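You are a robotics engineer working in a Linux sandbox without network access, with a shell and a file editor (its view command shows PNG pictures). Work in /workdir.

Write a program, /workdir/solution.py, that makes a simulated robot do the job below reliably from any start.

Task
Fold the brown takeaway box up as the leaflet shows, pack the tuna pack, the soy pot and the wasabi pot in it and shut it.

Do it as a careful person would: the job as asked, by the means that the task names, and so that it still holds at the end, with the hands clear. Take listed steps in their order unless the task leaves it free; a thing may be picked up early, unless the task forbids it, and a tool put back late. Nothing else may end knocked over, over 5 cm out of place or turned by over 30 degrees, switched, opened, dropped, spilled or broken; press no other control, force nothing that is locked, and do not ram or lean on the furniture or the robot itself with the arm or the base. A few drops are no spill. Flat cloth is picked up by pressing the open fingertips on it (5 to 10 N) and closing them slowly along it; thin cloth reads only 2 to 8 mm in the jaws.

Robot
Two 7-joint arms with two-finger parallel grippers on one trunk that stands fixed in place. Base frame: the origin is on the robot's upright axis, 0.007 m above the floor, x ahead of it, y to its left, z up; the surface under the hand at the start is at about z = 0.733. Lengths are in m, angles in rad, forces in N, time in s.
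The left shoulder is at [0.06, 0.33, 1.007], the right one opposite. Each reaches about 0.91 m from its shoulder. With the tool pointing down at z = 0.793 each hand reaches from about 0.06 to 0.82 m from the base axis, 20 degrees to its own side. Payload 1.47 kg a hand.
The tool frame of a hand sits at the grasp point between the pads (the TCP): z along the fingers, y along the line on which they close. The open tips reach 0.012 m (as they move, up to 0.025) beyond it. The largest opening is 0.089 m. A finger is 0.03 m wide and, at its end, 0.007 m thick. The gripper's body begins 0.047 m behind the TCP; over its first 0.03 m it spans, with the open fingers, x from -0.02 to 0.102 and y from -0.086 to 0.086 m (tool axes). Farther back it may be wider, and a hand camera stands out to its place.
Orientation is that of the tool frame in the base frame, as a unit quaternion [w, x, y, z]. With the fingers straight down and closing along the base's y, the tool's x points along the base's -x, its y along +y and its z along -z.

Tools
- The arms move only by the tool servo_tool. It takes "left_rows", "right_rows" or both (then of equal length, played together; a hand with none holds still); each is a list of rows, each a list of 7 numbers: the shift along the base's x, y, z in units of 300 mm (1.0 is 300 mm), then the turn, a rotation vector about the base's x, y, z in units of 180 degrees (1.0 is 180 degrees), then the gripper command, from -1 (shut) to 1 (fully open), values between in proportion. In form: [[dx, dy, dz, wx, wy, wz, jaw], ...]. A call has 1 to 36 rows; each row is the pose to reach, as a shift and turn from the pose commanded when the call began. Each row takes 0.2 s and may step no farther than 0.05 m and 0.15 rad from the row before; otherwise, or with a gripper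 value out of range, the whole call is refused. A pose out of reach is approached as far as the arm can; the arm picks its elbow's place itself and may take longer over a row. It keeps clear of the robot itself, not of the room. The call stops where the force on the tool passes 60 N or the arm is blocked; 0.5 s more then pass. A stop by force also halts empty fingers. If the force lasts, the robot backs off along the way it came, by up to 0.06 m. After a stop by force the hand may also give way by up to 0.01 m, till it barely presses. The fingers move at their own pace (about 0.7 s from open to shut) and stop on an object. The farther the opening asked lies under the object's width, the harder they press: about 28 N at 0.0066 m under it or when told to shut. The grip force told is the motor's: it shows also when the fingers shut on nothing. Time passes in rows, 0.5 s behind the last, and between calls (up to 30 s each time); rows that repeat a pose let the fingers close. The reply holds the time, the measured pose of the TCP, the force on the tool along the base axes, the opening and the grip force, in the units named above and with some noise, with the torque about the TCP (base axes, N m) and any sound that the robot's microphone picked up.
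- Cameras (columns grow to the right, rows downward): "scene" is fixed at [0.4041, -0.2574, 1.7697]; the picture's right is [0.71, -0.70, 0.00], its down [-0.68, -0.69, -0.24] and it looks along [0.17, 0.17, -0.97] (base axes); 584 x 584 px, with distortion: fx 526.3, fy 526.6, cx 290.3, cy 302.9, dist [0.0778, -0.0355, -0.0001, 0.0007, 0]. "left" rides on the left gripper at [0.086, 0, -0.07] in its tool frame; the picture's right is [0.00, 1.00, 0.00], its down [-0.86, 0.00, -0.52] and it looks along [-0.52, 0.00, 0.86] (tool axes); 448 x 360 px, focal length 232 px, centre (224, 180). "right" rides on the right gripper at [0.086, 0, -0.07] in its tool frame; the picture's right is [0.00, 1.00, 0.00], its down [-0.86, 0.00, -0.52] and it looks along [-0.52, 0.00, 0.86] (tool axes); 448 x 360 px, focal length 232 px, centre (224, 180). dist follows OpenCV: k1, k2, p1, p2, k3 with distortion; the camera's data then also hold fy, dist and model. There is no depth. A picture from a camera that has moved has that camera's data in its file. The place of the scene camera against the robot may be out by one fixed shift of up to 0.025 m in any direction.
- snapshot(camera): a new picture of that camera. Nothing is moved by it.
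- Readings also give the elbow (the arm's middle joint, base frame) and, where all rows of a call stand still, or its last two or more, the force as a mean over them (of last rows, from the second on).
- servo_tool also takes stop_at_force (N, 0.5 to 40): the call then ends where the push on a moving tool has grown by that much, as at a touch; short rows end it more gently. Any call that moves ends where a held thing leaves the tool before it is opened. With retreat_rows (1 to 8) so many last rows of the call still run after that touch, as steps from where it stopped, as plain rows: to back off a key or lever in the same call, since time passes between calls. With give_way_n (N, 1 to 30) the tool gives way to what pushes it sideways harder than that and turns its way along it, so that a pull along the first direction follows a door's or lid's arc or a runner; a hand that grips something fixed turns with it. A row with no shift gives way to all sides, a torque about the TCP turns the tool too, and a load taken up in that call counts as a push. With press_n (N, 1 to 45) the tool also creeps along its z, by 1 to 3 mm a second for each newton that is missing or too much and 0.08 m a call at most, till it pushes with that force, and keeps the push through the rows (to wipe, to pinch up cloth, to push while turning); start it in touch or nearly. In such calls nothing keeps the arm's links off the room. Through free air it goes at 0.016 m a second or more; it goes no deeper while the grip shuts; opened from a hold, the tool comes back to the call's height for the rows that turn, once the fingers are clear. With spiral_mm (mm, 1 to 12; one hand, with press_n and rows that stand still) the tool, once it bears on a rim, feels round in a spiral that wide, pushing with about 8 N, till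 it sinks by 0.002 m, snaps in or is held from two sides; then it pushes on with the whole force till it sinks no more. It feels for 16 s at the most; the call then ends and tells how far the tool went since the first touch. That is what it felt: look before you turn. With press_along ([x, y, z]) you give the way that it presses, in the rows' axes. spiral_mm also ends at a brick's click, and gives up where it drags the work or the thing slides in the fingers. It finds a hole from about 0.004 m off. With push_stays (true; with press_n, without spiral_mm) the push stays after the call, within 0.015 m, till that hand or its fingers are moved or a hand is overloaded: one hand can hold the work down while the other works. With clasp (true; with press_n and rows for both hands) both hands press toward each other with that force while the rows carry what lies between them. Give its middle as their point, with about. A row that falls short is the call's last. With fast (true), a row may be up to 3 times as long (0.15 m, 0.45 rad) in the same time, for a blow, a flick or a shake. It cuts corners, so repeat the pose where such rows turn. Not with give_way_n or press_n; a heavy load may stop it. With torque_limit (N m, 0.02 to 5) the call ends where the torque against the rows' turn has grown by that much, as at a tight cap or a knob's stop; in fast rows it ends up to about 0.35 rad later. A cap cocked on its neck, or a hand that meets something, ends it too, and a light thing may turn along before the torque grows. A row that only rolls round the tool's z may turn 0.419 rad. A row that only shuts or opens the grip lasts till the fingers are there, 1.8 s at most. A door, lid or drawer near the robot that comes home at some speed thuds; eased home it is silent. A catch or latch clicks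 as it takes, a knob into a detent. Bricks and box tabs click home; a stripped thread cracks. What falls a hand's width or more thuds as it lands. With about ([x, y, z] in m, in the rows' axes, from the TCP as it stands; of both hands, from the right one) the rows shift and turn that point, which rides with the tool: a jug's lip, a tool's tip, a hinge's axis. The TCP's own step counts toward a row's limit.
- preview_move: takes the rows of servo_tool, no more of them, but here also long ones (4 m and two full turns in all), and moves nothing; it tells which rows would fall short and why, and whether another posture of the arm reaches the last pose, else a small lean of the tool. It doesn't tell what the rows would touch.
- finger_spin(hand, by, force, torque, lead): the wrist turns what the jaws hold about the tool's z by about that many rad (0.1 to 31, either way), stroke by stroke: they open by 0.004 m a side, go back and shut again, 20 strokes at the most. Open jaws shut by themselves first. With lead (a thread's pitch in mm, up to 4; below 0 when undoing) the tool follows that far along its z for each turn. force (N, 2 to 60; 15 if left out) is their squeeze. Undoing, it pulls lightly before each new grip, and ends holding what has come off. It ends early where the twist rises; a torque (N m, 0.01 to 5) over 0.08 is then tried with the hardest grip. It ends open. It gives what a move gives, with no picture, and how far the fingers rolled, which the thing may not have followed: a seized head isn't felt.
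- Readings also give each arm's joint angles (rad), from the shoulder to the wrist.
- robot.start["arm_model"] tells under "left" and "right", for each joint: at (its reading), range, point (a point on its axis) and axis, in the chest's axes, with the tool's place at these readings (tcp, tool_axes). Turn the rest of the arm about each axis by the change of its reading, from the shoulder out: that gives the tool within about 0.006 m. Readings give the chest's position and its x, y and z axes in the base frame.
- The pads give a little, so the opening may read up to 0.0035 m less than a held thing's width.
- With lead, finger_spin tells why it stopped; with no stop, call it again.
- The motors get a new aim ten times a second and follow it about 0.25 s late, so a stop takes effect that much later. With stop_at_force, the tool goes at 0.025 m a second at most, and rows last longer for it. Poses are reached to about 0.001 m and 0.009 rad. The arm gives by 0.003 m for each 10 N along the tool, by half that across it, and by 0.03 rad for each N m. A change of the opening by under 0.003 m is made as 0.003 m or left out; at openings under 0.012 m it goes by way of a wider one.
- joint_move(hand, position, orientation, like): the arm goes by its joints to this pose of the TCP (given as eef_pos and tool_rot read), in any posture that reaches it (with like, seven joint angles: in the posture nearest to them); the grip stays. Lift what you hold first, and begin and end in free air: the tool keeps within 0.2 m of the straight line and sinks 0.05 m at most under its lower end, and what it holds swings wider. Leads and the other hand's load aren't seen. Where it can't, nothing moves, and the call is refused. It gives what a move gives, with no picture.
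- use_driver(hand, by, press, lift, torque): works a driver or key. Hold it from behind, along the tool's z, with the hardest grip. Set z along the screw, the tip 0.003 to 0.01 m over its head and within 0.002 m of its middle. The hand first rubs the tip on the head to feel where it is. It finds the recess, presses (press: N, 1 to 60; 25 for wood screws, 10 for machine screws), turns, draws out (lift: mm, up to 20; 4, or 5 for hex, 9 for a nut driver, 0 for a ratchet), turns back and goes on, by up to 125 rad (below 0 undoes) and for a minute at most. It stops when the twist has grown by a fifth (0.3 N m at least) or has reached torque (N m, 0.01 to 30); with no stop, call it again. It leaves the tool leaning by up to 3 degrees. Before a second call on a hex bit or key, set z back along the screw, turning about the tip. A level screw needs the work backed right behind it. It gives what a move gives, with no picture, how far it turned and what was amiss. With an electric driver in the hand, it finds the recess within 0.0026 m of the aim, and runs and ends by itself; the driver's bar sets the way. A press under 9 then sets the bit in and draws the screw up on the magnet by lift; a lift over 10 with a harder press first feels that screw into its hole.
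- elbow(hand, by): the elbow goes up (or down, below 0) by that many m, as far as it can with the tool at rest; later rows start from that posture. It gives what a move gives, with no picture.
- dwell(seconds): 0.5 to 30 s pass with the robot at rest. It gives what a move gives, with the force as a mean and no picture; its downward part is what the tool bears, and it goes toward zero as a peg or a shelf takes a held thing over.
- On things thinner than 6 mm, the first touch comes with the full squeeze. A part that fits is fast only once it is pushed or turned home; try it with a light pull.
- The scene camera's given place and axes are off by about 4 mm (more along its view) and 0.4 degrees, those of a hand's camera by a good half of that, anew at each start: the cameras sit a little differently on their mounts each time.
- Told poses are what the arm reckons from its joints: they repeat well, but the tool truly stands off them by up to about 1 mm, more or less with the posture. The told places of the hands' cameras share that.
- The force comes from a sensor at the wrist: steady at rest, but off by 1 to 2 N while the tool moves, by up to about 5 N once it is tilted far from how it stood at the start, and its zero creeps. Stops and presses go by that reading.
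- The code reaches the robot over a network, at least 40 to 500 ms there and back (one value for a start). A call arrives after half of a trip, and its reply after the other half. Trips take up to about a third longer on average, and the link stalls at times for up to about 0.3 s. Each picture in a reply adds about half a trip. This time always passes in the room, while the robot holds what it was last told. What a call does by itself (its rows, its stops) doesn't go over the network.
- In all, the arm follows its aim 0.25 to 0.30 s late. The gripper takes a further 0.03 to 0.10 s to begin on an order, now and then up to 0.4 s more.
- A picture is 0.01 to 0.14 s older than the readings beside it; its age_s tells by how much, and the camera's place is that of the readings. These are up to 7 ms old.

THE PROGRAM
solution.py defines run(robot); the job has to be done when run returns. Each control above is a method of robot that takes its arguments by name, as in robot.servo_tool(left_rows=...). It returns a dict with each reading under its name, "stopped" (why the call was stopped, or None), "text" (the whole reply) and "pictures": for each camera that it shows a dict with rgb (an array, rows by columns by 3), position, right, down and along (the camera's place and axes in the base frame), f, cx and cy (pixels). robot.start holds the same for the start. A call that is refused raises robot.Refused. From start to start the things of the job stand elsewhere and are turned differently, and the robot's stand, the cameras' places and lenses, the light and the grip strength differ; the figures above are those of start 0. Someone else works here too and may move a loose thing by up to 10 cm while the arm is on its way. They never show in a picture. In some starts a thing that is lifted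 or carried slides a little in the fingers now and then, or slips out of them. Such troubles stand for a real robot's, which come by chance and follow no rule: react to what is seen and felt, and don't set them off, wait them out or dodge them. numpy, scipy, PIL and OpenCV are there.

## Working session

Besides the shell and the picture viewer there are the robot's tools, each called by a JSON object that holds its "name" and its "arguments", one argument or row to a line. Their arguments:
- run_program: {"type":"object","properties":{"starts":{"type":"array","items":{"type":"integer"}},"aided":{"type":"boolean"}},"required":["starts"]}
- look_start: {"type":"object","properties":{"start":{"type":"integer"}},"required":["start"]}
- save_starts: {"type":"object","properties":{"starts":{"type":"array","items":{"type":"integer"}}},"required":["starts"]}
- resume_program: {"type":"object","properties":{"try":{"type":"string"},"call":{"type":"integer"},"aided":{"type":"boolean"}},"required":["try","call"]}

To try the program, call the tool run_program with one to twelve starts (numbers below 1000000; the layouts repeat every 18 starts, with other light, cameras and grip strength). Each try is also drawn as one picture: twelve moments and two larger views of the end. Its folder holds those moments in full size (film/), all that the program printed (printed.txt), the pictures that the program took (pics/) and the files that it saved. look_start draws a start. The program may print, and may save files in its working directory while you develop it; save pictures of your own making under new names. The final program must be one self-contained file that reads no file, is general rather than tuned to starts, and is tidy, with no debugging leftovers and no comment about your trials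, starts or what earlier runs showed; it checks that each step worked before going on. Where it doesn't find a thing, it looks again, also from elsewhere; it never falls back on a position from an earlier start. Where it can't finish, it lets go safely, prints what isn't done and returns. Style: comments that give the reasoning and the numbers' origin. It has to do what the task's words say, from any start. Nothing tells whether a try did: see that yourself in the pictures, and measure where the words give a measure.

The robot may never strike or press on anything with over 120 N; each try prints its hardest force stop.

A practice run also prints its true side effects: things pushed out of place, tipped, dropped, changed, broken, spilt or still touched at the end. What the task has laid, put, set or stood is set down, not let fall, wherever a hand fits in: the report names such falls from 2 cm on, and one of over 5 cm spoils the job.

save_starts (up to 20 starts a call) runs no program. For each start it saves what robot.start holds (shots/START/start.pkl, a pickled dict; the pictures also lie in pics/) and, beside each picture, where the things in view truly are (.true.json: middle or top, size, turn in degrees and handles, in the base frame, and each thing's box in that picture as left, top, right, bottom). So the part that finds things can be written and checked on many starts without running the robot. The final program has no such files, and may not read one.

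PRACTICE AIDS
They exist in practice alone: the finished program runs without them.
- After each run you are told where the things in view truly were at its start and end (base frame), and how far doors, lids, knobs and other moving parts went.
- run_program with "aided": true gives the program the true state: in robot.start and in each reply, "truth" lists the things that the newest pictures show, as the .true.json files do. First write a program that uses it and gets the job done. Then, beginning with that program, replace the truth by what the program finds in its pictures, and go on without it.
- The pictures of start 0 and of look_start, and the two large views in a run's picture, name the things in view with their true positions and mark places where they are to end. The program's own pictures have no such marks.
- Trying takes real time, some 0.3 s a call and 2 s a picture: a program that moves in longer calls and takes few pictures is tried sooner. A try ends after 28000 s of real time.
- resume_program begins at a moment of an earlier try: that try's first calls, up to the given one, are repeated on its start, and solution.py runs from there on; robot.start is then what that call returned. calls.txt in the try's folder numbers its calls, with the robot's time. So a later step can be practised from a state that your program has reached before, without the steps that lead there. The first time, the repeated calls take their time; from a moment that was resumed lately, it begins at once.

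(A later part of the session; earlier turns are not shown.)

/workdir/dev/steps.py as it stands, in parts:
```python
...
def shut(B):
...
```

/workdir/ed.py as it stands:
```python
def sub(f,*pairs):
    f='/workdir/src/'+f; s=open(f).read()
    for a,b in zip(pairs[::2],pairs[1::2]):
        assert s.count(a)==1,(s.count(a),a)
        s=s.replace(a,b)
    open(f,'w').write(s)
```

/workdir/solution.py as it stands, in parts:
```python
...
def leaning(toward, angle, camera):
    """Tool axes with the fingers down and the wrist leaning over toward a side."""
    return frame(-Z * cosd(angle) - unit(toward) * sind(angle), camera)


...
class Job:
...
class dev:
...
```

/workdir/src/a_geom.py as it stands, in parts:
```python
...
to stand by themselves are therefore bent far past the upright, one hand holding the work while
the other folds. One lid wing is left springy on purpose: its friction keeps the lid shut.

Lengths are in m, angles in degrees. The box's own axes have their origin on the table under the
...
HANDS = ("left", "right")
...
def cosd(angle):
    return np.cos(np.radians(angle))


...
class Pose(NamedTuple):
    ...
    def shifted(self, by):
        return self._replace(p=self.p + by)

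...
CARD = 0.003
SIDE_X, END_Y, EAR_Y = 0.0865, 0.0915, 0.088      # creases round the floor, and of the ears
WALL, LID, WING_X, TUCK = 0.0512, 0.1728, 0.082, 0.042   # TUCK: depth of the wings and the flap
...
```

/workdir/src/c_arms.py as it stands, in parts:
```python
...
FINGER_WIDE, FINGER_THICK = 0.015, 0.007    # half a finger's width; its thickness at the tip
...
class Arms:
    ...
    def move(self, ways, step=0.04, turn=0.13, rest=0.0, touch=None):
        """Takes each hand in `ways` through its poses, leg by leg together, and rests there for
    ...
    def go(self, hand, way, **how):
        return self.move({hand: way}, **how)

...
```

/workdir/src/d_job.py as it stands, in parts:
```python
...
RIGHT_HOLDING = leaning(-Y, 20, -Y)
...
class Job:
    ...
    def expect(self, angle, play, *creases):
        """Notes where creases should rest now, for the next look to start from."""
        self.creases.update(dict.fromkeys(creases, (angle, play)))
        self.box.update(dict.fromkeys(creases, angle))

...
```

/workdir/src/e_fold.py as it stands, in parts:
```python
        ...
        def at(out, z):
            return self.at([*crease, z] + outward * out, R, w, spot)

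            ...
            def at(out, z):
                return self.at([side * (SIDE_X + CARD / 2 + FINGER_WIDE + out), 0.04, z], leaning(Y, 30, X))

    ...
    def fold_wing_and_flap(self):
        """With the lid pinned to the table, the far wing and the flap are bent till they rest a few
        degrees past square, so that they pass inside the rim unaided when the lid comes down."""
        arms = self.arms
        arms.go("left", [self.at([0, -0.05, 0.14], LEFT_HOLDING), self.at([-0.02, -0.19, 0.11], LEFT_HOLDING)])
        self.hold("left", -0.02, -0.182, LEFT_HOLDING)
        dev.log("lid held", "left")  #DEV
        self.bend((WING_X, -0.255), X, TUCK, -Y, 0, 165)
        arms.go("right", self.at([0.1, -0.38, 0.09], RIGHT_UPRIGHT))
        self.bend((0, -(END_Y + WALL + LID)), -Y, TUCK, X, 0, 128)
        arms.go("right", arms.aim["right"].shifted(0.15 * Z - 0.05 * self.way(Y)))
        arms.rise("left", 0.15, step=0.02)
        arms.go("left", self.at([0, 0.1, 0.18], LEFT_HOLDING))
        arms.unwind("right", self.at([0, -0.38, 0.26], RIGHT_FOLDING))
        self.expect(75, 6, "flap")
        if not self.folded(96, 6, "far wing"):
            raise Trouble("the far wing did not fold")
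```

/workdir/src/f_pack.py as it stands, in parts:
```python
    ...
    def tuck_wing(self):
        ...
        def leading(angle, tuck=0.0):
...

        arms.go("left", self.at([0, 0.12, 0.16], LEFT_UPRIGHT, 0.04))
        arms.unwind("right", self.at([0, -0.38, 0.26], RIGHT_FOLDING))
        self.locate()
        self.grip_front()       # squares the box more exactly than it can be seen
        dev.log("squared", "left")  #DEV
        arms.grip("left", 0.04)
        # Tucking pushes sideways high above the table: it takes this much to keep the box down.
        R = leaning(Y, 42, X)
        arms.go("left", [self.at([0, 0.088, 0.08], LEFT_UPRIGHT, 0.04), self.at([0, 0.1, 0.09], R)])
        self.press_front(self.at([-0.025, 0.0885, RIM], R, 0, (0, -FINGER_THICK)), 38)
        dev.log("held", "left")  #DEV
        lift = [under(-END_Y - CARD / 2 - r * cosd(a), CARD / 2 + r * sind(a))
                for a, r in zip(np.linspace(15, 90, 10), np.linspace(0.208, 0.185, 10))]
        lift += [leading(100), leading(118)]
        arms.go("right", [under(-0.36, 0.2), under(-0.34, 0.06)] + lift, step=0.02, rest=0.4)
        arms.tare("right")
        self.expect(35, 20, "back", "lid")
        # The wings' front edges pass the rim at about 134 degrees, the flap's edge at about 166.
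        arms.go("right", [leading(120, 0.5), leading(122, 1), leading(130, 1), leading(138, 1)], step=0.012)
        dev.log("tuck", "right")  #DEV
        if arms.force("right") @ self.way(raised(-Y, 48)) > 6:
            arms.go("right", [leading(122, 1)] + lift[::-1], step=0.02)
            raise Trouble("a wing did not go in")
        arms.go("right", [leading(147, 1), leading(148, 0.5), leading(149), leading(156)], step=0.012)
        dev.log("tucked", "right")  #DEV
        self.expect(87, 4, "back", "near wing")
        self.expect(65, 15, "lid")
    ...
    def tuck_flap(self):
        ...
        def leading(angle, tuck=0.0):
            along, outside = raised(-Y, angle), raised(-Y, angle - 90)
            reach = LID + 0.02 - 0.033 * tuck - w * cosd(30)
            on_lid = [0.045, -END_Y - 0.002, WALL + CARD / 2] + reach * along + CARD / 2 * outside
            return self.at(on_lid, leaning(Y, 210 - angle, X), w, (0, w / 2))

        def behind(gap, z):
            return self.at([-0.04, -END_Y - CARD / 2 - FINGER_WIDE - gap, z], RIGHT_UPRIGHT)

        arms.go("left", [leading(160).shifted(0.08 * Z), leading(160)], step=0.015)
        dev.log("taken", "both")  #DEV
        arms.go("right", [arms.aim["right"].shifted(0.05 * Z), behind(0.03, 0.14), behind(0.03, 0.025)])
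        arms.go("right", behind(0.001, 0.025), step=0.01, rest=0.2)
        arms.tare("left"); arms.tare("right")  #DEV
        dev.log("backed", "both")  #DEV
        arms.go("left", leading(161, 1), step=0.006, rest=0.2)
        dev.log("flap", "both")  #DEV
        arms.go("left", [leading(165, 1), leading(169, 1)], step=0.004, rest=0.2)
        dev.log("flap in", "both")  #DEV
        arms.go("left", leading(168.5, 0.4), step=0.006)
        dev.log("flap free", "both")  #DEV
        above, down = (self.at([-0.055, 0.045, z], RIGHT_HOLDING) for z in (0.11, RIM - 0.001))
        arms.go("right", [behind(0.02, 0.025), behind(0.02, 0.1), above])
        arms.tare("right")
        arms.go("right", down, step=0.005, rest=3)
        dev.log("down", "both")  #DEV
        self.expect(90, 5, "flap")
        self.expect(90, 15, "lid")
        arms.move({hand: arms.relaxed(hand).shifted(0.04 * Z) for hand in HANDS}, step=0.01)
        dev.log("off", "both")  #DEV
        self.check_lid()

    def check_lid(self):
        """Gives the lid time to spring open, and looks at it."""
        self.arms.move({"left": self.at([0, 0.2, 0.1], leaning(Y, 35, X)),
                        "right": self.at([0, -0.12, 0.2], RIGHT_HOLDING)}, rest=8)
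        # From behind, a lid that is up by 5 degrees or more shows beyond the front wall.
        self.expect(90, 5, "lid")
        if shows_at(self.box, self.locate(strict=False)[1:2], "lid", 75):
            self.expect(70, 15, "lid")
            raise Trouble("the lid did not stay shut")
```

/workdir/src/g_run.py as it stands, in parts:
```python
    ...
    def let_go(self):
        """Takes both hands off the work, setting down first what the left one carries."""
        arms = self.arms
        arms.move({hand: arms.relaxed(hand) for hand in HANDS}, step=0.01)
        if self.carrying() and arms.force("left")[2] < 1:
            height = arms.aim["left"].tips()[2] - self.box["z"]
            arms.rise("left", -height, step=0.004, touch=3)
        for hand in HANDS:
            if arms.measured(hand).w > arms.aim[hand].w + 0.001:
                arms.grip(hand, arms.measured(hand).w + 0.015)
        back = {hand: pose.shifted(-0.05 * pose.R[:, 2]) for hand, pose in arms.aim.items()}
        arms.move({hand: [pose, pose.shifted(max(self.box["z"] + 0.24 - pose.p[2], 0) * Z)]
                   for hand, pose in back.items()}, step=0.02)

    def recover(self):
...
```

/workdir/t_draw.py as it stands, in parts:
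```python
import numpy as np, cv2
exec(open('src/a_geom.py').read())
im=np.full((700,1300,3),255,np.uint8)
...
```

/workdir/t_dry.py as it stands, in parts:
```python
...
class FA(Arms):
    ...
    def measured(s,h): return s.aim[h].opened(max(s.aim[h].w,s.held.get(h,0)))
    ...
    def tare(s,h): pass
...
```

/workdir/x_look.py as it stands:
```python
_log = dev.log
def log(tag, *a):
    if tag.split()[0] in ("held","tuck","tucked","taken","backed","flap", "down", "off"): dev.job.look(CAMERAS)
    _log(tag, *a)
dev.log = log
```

View /workdir/v/m.png

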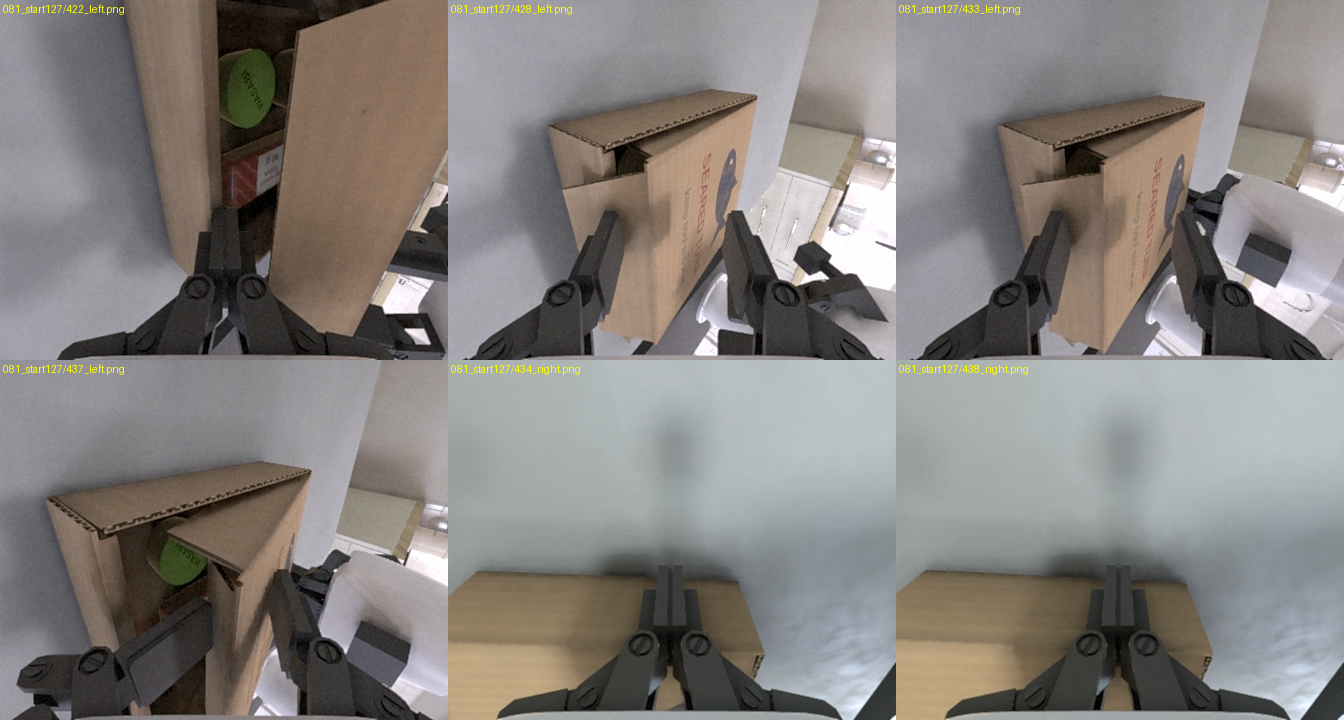

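```bash
cd /workdir && PYTHONPATH=. python3 - <<'EOF'
from ed import sub
sub('f_pack.py','leaning(Y, 210 - angle, X)','leaning(Y, angle - 150, X)')
EOF
cat >> x_look.py <<'EOF'
def attempt(self, step):
    try:
        step(); return True
    except Trouble as t:
        dev.log(f"TROUBLE {t}", "both"); return False
Job.attempt = attempt
EOF
./mk end 081_start127 tuck_flap && cat x_look.py >> solution.py; tail -3 runs/081*/calls.txt; grep -n "70[23]\.. s" runs/081*/calls.txt
```

```text
/workdir/runs/081_start127 call 377
455 785.5 s snapshot
456 785.7 s snapshot
457 785.8 s snapshot
377:377 703.7 s servo_tool
```

{"name": "resume_program", "arguments": {
  "try": "081_start127",
  "call": 377,
  "aided": true
}}

```text
start 127: the program ran to its end; ended at 742 s after 35 calls; force stops 0; side effects: none; picture: runs/082_start127/film.png
truly, at the start (base frame, m): brown takeaway box middle [0.523, -0.13, 0.746], turned 177.0 degrees; tuna pack middle [0.501, 0.191, 0.758], turned 39.0 degrees; brown takeaway box inside top [0.523, -0.132, 0.747], turned 177.0 degrees; soy pot middle [0.457, 0.244, 0.759], turned 39.0 degrees; wasabi pot middle [0.412, 0.3, 0.759], turned 39.0 degrees; grinder nut middle [0.415, 0.442, 0.911], turned -87.0 degrees; grinder head middle [0.415, 0.442, 0.88], turned -87.0 degrees; order tray middle [0.457, 0.244, 0.748], turned 39.0 degrees; brown takeaway box right side middle [0.411, -0.125, 0.746], turned to 0.0 degrees (shut 90.0, open 0.0); grinder barrel middle [0.415, 0.442, 0.816], turned -87.0 degrees; brown takeaway box right front ear middle [0.417, -0.007, 0.746], turned to -0.0 degrees (shut 90.0, open 0.0); brown takeaway box right back ear middle [0.406, -0.241, 0.746], turned to 0.1 degrees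 (shut 90.0, open 0.0); brown takeaway box front wall middle [0.529, -0.013, 0.746], turned to 0.1 degrees (shut 90.0, open 0.0); brown takeaway box inner wall middle [0.532, 0.044, 0.746], turned to 0.0 degrees (shut 90.0, open 0.0); grinder foot middle [0.415, 0.442, 0.828], turned -87.0 degrees; brown takeaway box wall top middle [0.531, 0.016, 0.746], turned to 0.0 degrees (shut 90.0, open 0.0)
truly, at the end (base frame, m): brown takeaway box middle [0.471, -0.137, 0.746], turned -179.0 degrees; brown takeaway box inside top [0.471, -0.139, 0.747], turned -179.0 degrees; brown takeaway box wall top middle [0.47, -0.048, 0.797], turned to 94.2 degrees (shut 90.0, open 0.0); brown takeaway box front wall middle [0.47, -0.045, 0.772], turned to 89.5 degrees (shut 90.0, open 0.0); brown takeaway box inner wall middle [0.47, -0.052, 0.771], turned to 84.9 degrees (shut 90.0, open 0.0); brown takeaway box lid flap middle [0.47, -0.057, 0.769], turned to 85.3 degrees (shut 90.0, open 0.0); brown takeaway box back wall middle [0.472, -0.23, 0.772], turned to 87.7 degrees (shut 90.0, open 0.0); order tray middle [0.457, 0.244, 0.748], turned 39.0 degrees; brown takeaway box left back ear middle [0.53, -0.225, 0.772], turned to 89.5 degrees (shut 90.0, open 0.0); brown takeaway box lid middle [0.471, -0.144, 0.794], turned to 94.5 degrees (shut 90.0, open 0.0); brown takeaway box right side middle [0.384, -0.138, 0.772], turned to 89.7 degrees (shut 90.0, open 0.0); brown takeaway box right lid wing middle [0.388, -0.142, 0.774], turned to 87.9 degrees (shut 90.0, open 0.0); brown takeaway box left side middle [0.557, -0.136, 0.772], turned to 89.7 degrees (shut 90.0, open 0.0); brown takeaway box left lid wing middle [0.551, -0.141, 0.774], turned to 96.3 degrees (shut 90.0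, open 0.0); box leaflet middle [0.802, 0.043, 0.877], turned -87.0 degrees; grinder head middle [0.415, 0.442, 0.88], turned -87.0 degrees
truly, parts that move: brown takeaway box right side turns from 90 (shut) to 0 (open) degrees: 0 at the start, 0 to 89.7 on the way, 89.7 at the end; brown takeaway box right front ear turns from 90 (shut) to 0 (open) degrees: -0 at the start, -0 to 89.6 on the way, 89.6 at the end; brown takeaway box right back ear turns from 90 (shut) to 0 (open) degrees: 0.1 at the start, 0.1 to 92.8 on the way, 92.4 at the end; brown takeaway box front wall turns from 90 (shut) to 0 (open) degrees: 0.1 at the start, 0.1 to 90.5 on the way, 89.5 at the end; brown takeaway box inner wall turns from 90 (shut) to 0 (open) degrees: 0 at the start, 0 to 90.6 on the way, 84.9 at the end; brown takeaway box wall top turns from 90 (shut) to 0 (open) degrees: 0 at the start, 0 to 94.3 on the way, 94.2 at the end; brown takeaway box lid flap turns from 90 (shut) to 0 (open) degrees: 29.4 at the start, 29.4 to 121.8 on the way, 85.3 at the end; brown takeaway box left side turns from 90 (shut) to 0 (open) degrees: 89.4 at the start, 89.4 to 89.7 on the way, 89.7 at the end
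The box is folded, packed and shut.
```

```bash
cd /workdir && ./L; ls runs/082*/pics | grep left.png | tr '\n' ' '
```

```text
runs/082_start127
== tuck_flap call 377 t 703
381 taken L e(-0,-0,1) F(0.2,0.3,1.3) w56.4 R e(0,0,-0) F(0.2,1.4,0.1) w68.0 box(5.0,0.0,0.5,0.0) bac=90 fbe=92 ffe=90 fs=90 fw=96 fla=70 fro=90 inn=85 lid=68 nbe=92 nfe=90 ns=90 nw=88 top=94
386 backed L e(-1,-0,1) F(0.0,0.0,0.0) w56.4 R e(-0,-0,0) F(0.0,0.0,0.0) box(5.0,1.0,0.5,0.0) 
390 flap L e(0,1,-1) F(1.0,2.6,0.4) w56.8 R e(-1,-0,0) F(-0.7,-2.2,-0.2) box(6.0,-3.0,0.5,-3.0) fla=111 lid=72
394 flap in L e(0,1,1) F(1.0,2.7,0.0) w56.8 R e(-1,-0,0) F(-1.2,-2.1,-0.1) box(6.0,-3.0,0.5,-3.0) lid=80
398 flap free L e(-0,-0,0) F(-0.1,0.0,0.7) w56.4 R e(-0,0,0) F(-0.1,0.5,-0.1) box(6.9,7.0,0.5,0.0) bac=88 fla=93
403 down L e(0,0,-1) F(-0.2,0.3,-1.2) w56.4 R e(1,-0,1) F(-0.1,0.3,3.4) box(7.9,5.0,0.5,1.0) fla=85 lid=94
407 off L e(-1,0,0) F(0.0,0.5,-1.0) w56.4 R e(0,-0,0) F(0.0,0.3,0.1) box(7.9,5.0,0.5,1.0) 
412  LOC (0.472,-0.136,0.6) box(-0.6,-0.7,0.5,0.4) q0.95 bac:87/88 lid:92/94
    shows lid 0 42
== end call 412 t 741
432_left.png 437_left.png 441_left.png 445_left.png 449_left.png 454_left.png 458_left.png 463_left.png 
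```

```bash
cd /workdir && PYTHONPATH=. python3 - <<'EOF'
from ed import sub
sub('f_pack.py',
'''            reach = LID + 0.02 - 0.033 * tuck - w * cosd(30)
''','''            # Tucked, the flap stands at about 112 degrees; it passes the wall from 97 on.
            reach = LID + 0.026 - 0.037 * tuck - w * cosd(30)
''',
'''self.at([-0.04, -END_Y - CARD / 2 - FINGER_WIDE - gap, z]''','''self.at([0.04, -END_Y - CARD / 2 - FINGER_WIDE - gap, z]''',
'''        arms.go("right", [arms.aim["right"].shifted(0.05 * Z), behind(0.03, 0.14), behind(0.03, 0.025)])
''','''        aside = self.at([-0.07, -0.12, 0.12], RIGHT_HOLDING)    # the way round the left hand
        arms.go("right", [arms.aim["right"].shifted(0.03 * Z), aside, behind(0.03, 0.08), behind(0.03, 0.025)])
''',
'''behind(0.02, 0.1), above])
        arms.tare("right")
''','''behind(0.02, 0.08), aside, above])
        arms.tare("right")  #DEV
''',
'''leading(168.5, 0.4)''','''leading(168.5, 0.5)''',
'''        self.expect(90, 5, "flap")
        self.expect(90, 15, "lid")
''','',
'''        # From behind, a lid that is up by 5 degrees or more shows beyond the front wall.
        self.expect(90, 5, "lid")
''','''        self.expect(90, 1, "back", "lid", "flap")
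        # From behind, a lid that is up by more than some 6 degrees shows beyond the front wall.
''',
'''        # The wings' front edges pass the rim at about 134 degrees, the flap's edge at about 166.
''','''        # The wings' edges pass the rim at about 134 degrees.
''',
'''        arms.go("left", [leading(165, 1), leading(169, 1)]''','''        # The flap's edge passes the rim at about 166 degrees.
        arms.go("left", [leading(165, 1), leading(169, 1)]''',
'''        R = leaning(Y, 42, X)
''','''        R = leaning(Y, 42, X)      # out of the flap's way
''')
sub('e_fold.py',
'''        """With the lid pinned to the table, the far wing and the flap are bent till they rest a few
        degrees past square, so that they pass inside the rim unaided when the lid comes down."""
''','''        """With the lid pinned to the table, the far wing is bent till it rests a few degrees past
        square and so passes inside the rim unaided. The flap is left short of square, and springy."""
''')
sub('a_geom.py',
'''the other folds. One lid wing is left springy on purpose: its friction keeps the lid shut.
''','''the other folds. The flap and one lid wing are left springy on purpose: bearing on the walls
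from inside, they keep the lid shut.
''')
sub('g_run.py',
'''        for hand in HANDS:
            if arms.measured(hand).w''','''        # One after the other, so that the left hand still steadies the box when the lid springs back.
        for hand, aside in (("right", -0.06 * Y), ("left", 0.06 * Y)):
            if arms.measured(hand).w''',
'''        back = {hand: pose.shifted(-0.05 * pose.R[:, 2]) for hand, pose in arms.aim.items()}
        arms.move({hand: [pose, pose.shifted(max(self.box["z"] + 0.24 - pose.p[2], 0) * Z)]
                   for hand, pose in back.items()}, step=0.02)
''','''            back = arms.aim[hand].shifted(-0.05 * arms.aim[hand].R[:, 2])
            high = back.shifted(max(self.box["z"] + 0.24 - back.p[2], 0) * Z)
            arms.go(hand, [back, high, high.shifted(aside)], step=0.02)
''')
EOF
cat t_dry.py | head -70; timeout 500 python3 t_dry.py 2>&1 | tail -40
```

```text
# dry run: records the poses of all steps, for reach checks
import pickle,sys,glob,collections
src=''.join(open(f).read() for f in sorted(glob.glob('src/[a-y]*.py')))
exec(''.join(l for l in src.splitlines(True) if not l.rstrip().endswith('#DEV')))
np.set_printoptions(precision=3,suppress=True,linewidth=200)
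WR=within_reach
if __name__=='__main__': within_reach=lambda h,p:p
LAY=pickle.load(open('lay.pkl','rb'))
SH={'left':np.array([0.06,0.33,1.007]),'right':np.array([0.06,-0.33,1.007])}
def stretch_(h,P):
    d=P.p-P.R[:,2]*0.247-SH[h]; a=d@P.R[:,2]; r=np.sqrt(d@d-a*a); return np.hypot(a,r-0.076)
class FA(Arms):
    def __init__(s):
        s.aim={h:Pose(np.array([0.42,y,1.04]),frame(-Z,-X),0.088) for h,y in zip(HANDS,(.17,-.2))}; s.told=dict(s.aim); s.clicks=2; s.rec=[]; s.F={h:np.zeros(3) for h in HANDS}; s.step=''; s.held={}
    def measured(s,h): return s.aim[h].opened(max(s.aim[h].w,s.held.get(h,0)))
    def force(s,h): return s.F[h]+[1.3,0,1.3]
    def tare(s,h): pass
    def play(s,rows,touch):
        f=sys._getframe(); chain=[]
        while f:
            if isinstance(f.f_locals.get('self'),Job): chain.append(f'{f.f_code.co_name}:{f.f_lineno-f.f_code.co_firstlineno}')
            f=f.f_back
        for r in rows:
            for h in HANDS:
                if np.linalg.norm(r[h].p-s.aim[h].p)>1e-6: s.rec.append((s.step,chain[0],h,r[h])); s.F[h]=np.zeros(3)
                if r[h].w>0: s.held[h]=0
            s.aim=dict(r)
        s.told=dict(s.aim); return len(rows),''
    def push(s,F): s.F.update({h:-f for h,f in F.items()})
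    def touch_down(s,h,pose,above=0.015): s.go(h,[pose.shifted(above*Z),pose]); return 0
    def press(s,h,pose,force=20,above=0.015): s.go(h,[pose.shifted(above*Z),pose.shifted(-force/1400*Z),pose]); s.F[h]=force*Z
    def unwind(s,h,pose): s.aim[h]=s.told[h]=pose; s.rec.append((s.step,'unwind',h,pose))
    def squeeze(s,h,f): pass
class FJ(Job):
    def __init__(s,L):
        global Arms
        A=Arms; Arms=lambda r:FA(); Job.__init__(s,None); Arms=A
        s.box.update({k:L[k] for k in ('x','y','z','yaw')}); s.front=L['front']; s.tray_y=L['tray_y']; s.L=L
        s.goods={k:Thing(np.array(t['centre']),rot(Z,t['yaw'])@X,*t['size'][:2]) for k,t in L['T'].items() if k in GOODS}
        if hasattr(s,'note_tray'): s.note_tray()
    def look(s,c): return []
    def check_unmoved(s,v): pass
    def locate(s,strict=True): s.box.update({n:a for n,(a,_) in s.creases.items()})
    def folded(s,a,p,n): s.expect(a,p,n); s.locate(); return True
    def pinch(s,h,n,thick=CARD): s.arms.grip(h,0); s.arms.held[h]=thick; return s.arms.aim[h]
    def calibrate(self):
        for stand in ((0.3, -45, 0), (0.2, 10, 60), (0.2, -100, -90)): self.arms.move(self.overlooking(*stand))
    def note_goods(s,*a): return s.goods
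    def carrying(s): return True
    def goods_(self):
        self.look=lambda c:[0]
        for n in GOODS: self.seek(n); self.pick(n); self.put(n); self.goods[n]=self.goods[n]._replace(middle=self.box.point([*SPOTS[n],0])); self.look_for(n,self.box.middle(),.1)
    def check_(self): pass
STEPS=[x for x in re.findall(r'job\.(\w+)',src[src.index('    plan = {'):src.index('    for number, steps')])[1:]]
STEPS=[{'pack':'goods_','check_lid':'check_'}.get(x,x) for x in STEPS]
def dry(L):
    j=FJ(L); j.places={}
    for st in STEPS: j.arms.step=st; getattr(j,st)(); j.places[st]=(j.box['x'],j.box['y'],j.box['yaw'])
    return j
if __name__=='__main__':
    lim=float(sys.argv[1]) if len(sys.argv)>1 else 0.635
    for s in [int(a) for a in sys.argv[2:]] or range(18):
        j=dry(LAY[s]); W={}
        for st,fn,h,P in j.arms.rec: W[st,fn,h]=max(W.get((st,fn,h),0),stretch_(h,P))
        print(s,*[np.array(p) for p in dict.fromkeys(tuple(np.round(p,3)) for p in j.places.values())],'min %.3f'%min(stretch_(h,P) for _,_,h,P in j.arms.rec))
        V={}
        for (st,fn,h),v in W.items():
            if v>lim: V.setdefault((st,h[0]),[]).append(f'{fn.replace(st,"")}={(v-0.649)*1e3:+.0f}')
        for k,v in V.items(): print('    ',*k,*v)
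Traceback (most recent call last):
  File "/workdir/t_dry.py", line 63, in <module>
    j=dry(LAY[s]); W={}
  File "/workdir/t_dry.py", line 58, in dry
    for st in STEPS: j.arms.step=st; getattr(j,st)(); j.places[st]=(j.box['x'],j.box['y'],j.box['yaw'])
                                     ~~~~~~~~~~~~~^^
  File "<string>", line 1418, in tuck_flap
  File "<string>", line 1426, in check_lid
TypeError: 'NoneType' object is not subscriptable
```

```bash
cd /workdir && sed -i 's/    def check_(self): pass/    def check_lid(self): pass/' t_dry.py && timeout 500 python3 t_dry.py 2>&1 | grep -v '^     \(place\|fold_\|goods\|calib\|crease\|right_s\|refold\)' | cut -c1-150 | tail -30; ./mk end
```

```text
0 [ 0.518 -0.235  0.   ] [ 0.481 -0.145  0.   ] min 0.168
1 [ 0.467 -0.145  0.   ] [ 0.465 -0.145  0.   ] min 0.170
2 [ 0.5   -0.205  0.   ] [ 0.465 -0.145  0.   ] min 0.164
3 [ 0.5  -0.27  0.  ] [ 0.465 -0.165  0.   ] min 0.142
4 [ 0.486 -0.29   0.   ] [ 0.465 -0.185  0.   ] min 0.126
5 [ 0.502 -0.145  0.   ] [ 0.472 -0.145  0.   ] min 0.192
6 [ 0.5   -0.186  0.   ] [ 0.465 -0.145  0.   ] min 0.171
7 [ 0.5   -0.258  0.   ] [ 0.465 -0.153  0.   ] min 0.145
8 [ 0.539 -0.245  0.   ] [ 0.522 -0.145  0.   ] min 0.187
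9 [ 0.5   -0.214  0.   ] [ 0.465 -0.145  0.   ] min 0.160
10 [ 0.5   -0.234  0.   ] [ 0.465 -0.145  0.   ] min 0.153
11 [ 0.545 -0.226  0.   ] [ 0.514 -0.145  0.   ] min 0.197
12 [ 0.5   -0.145  0.   ] [ 0.465 -0.145  0.   ] min 0.186
13 [ 0.527 -0.223  0.   ] [ 0.497 -0.145  0.   ] min 0.181
14 [ 0.5   -0.145  0.   ] [ 0.465 -0.145  0.   ] min 0.186
15 [ 0.5   -0.228  0.   ] [ 0.465 -0.145  0.   ] min 0.154
16 [ 0.5   -0.145  0.   ] [ 0.465 -0.145  0.   ] min 0.186
17 [ 0.508 -0.229  0.   ] [ 0.498 -0.145  0.   ] min 0.161
```

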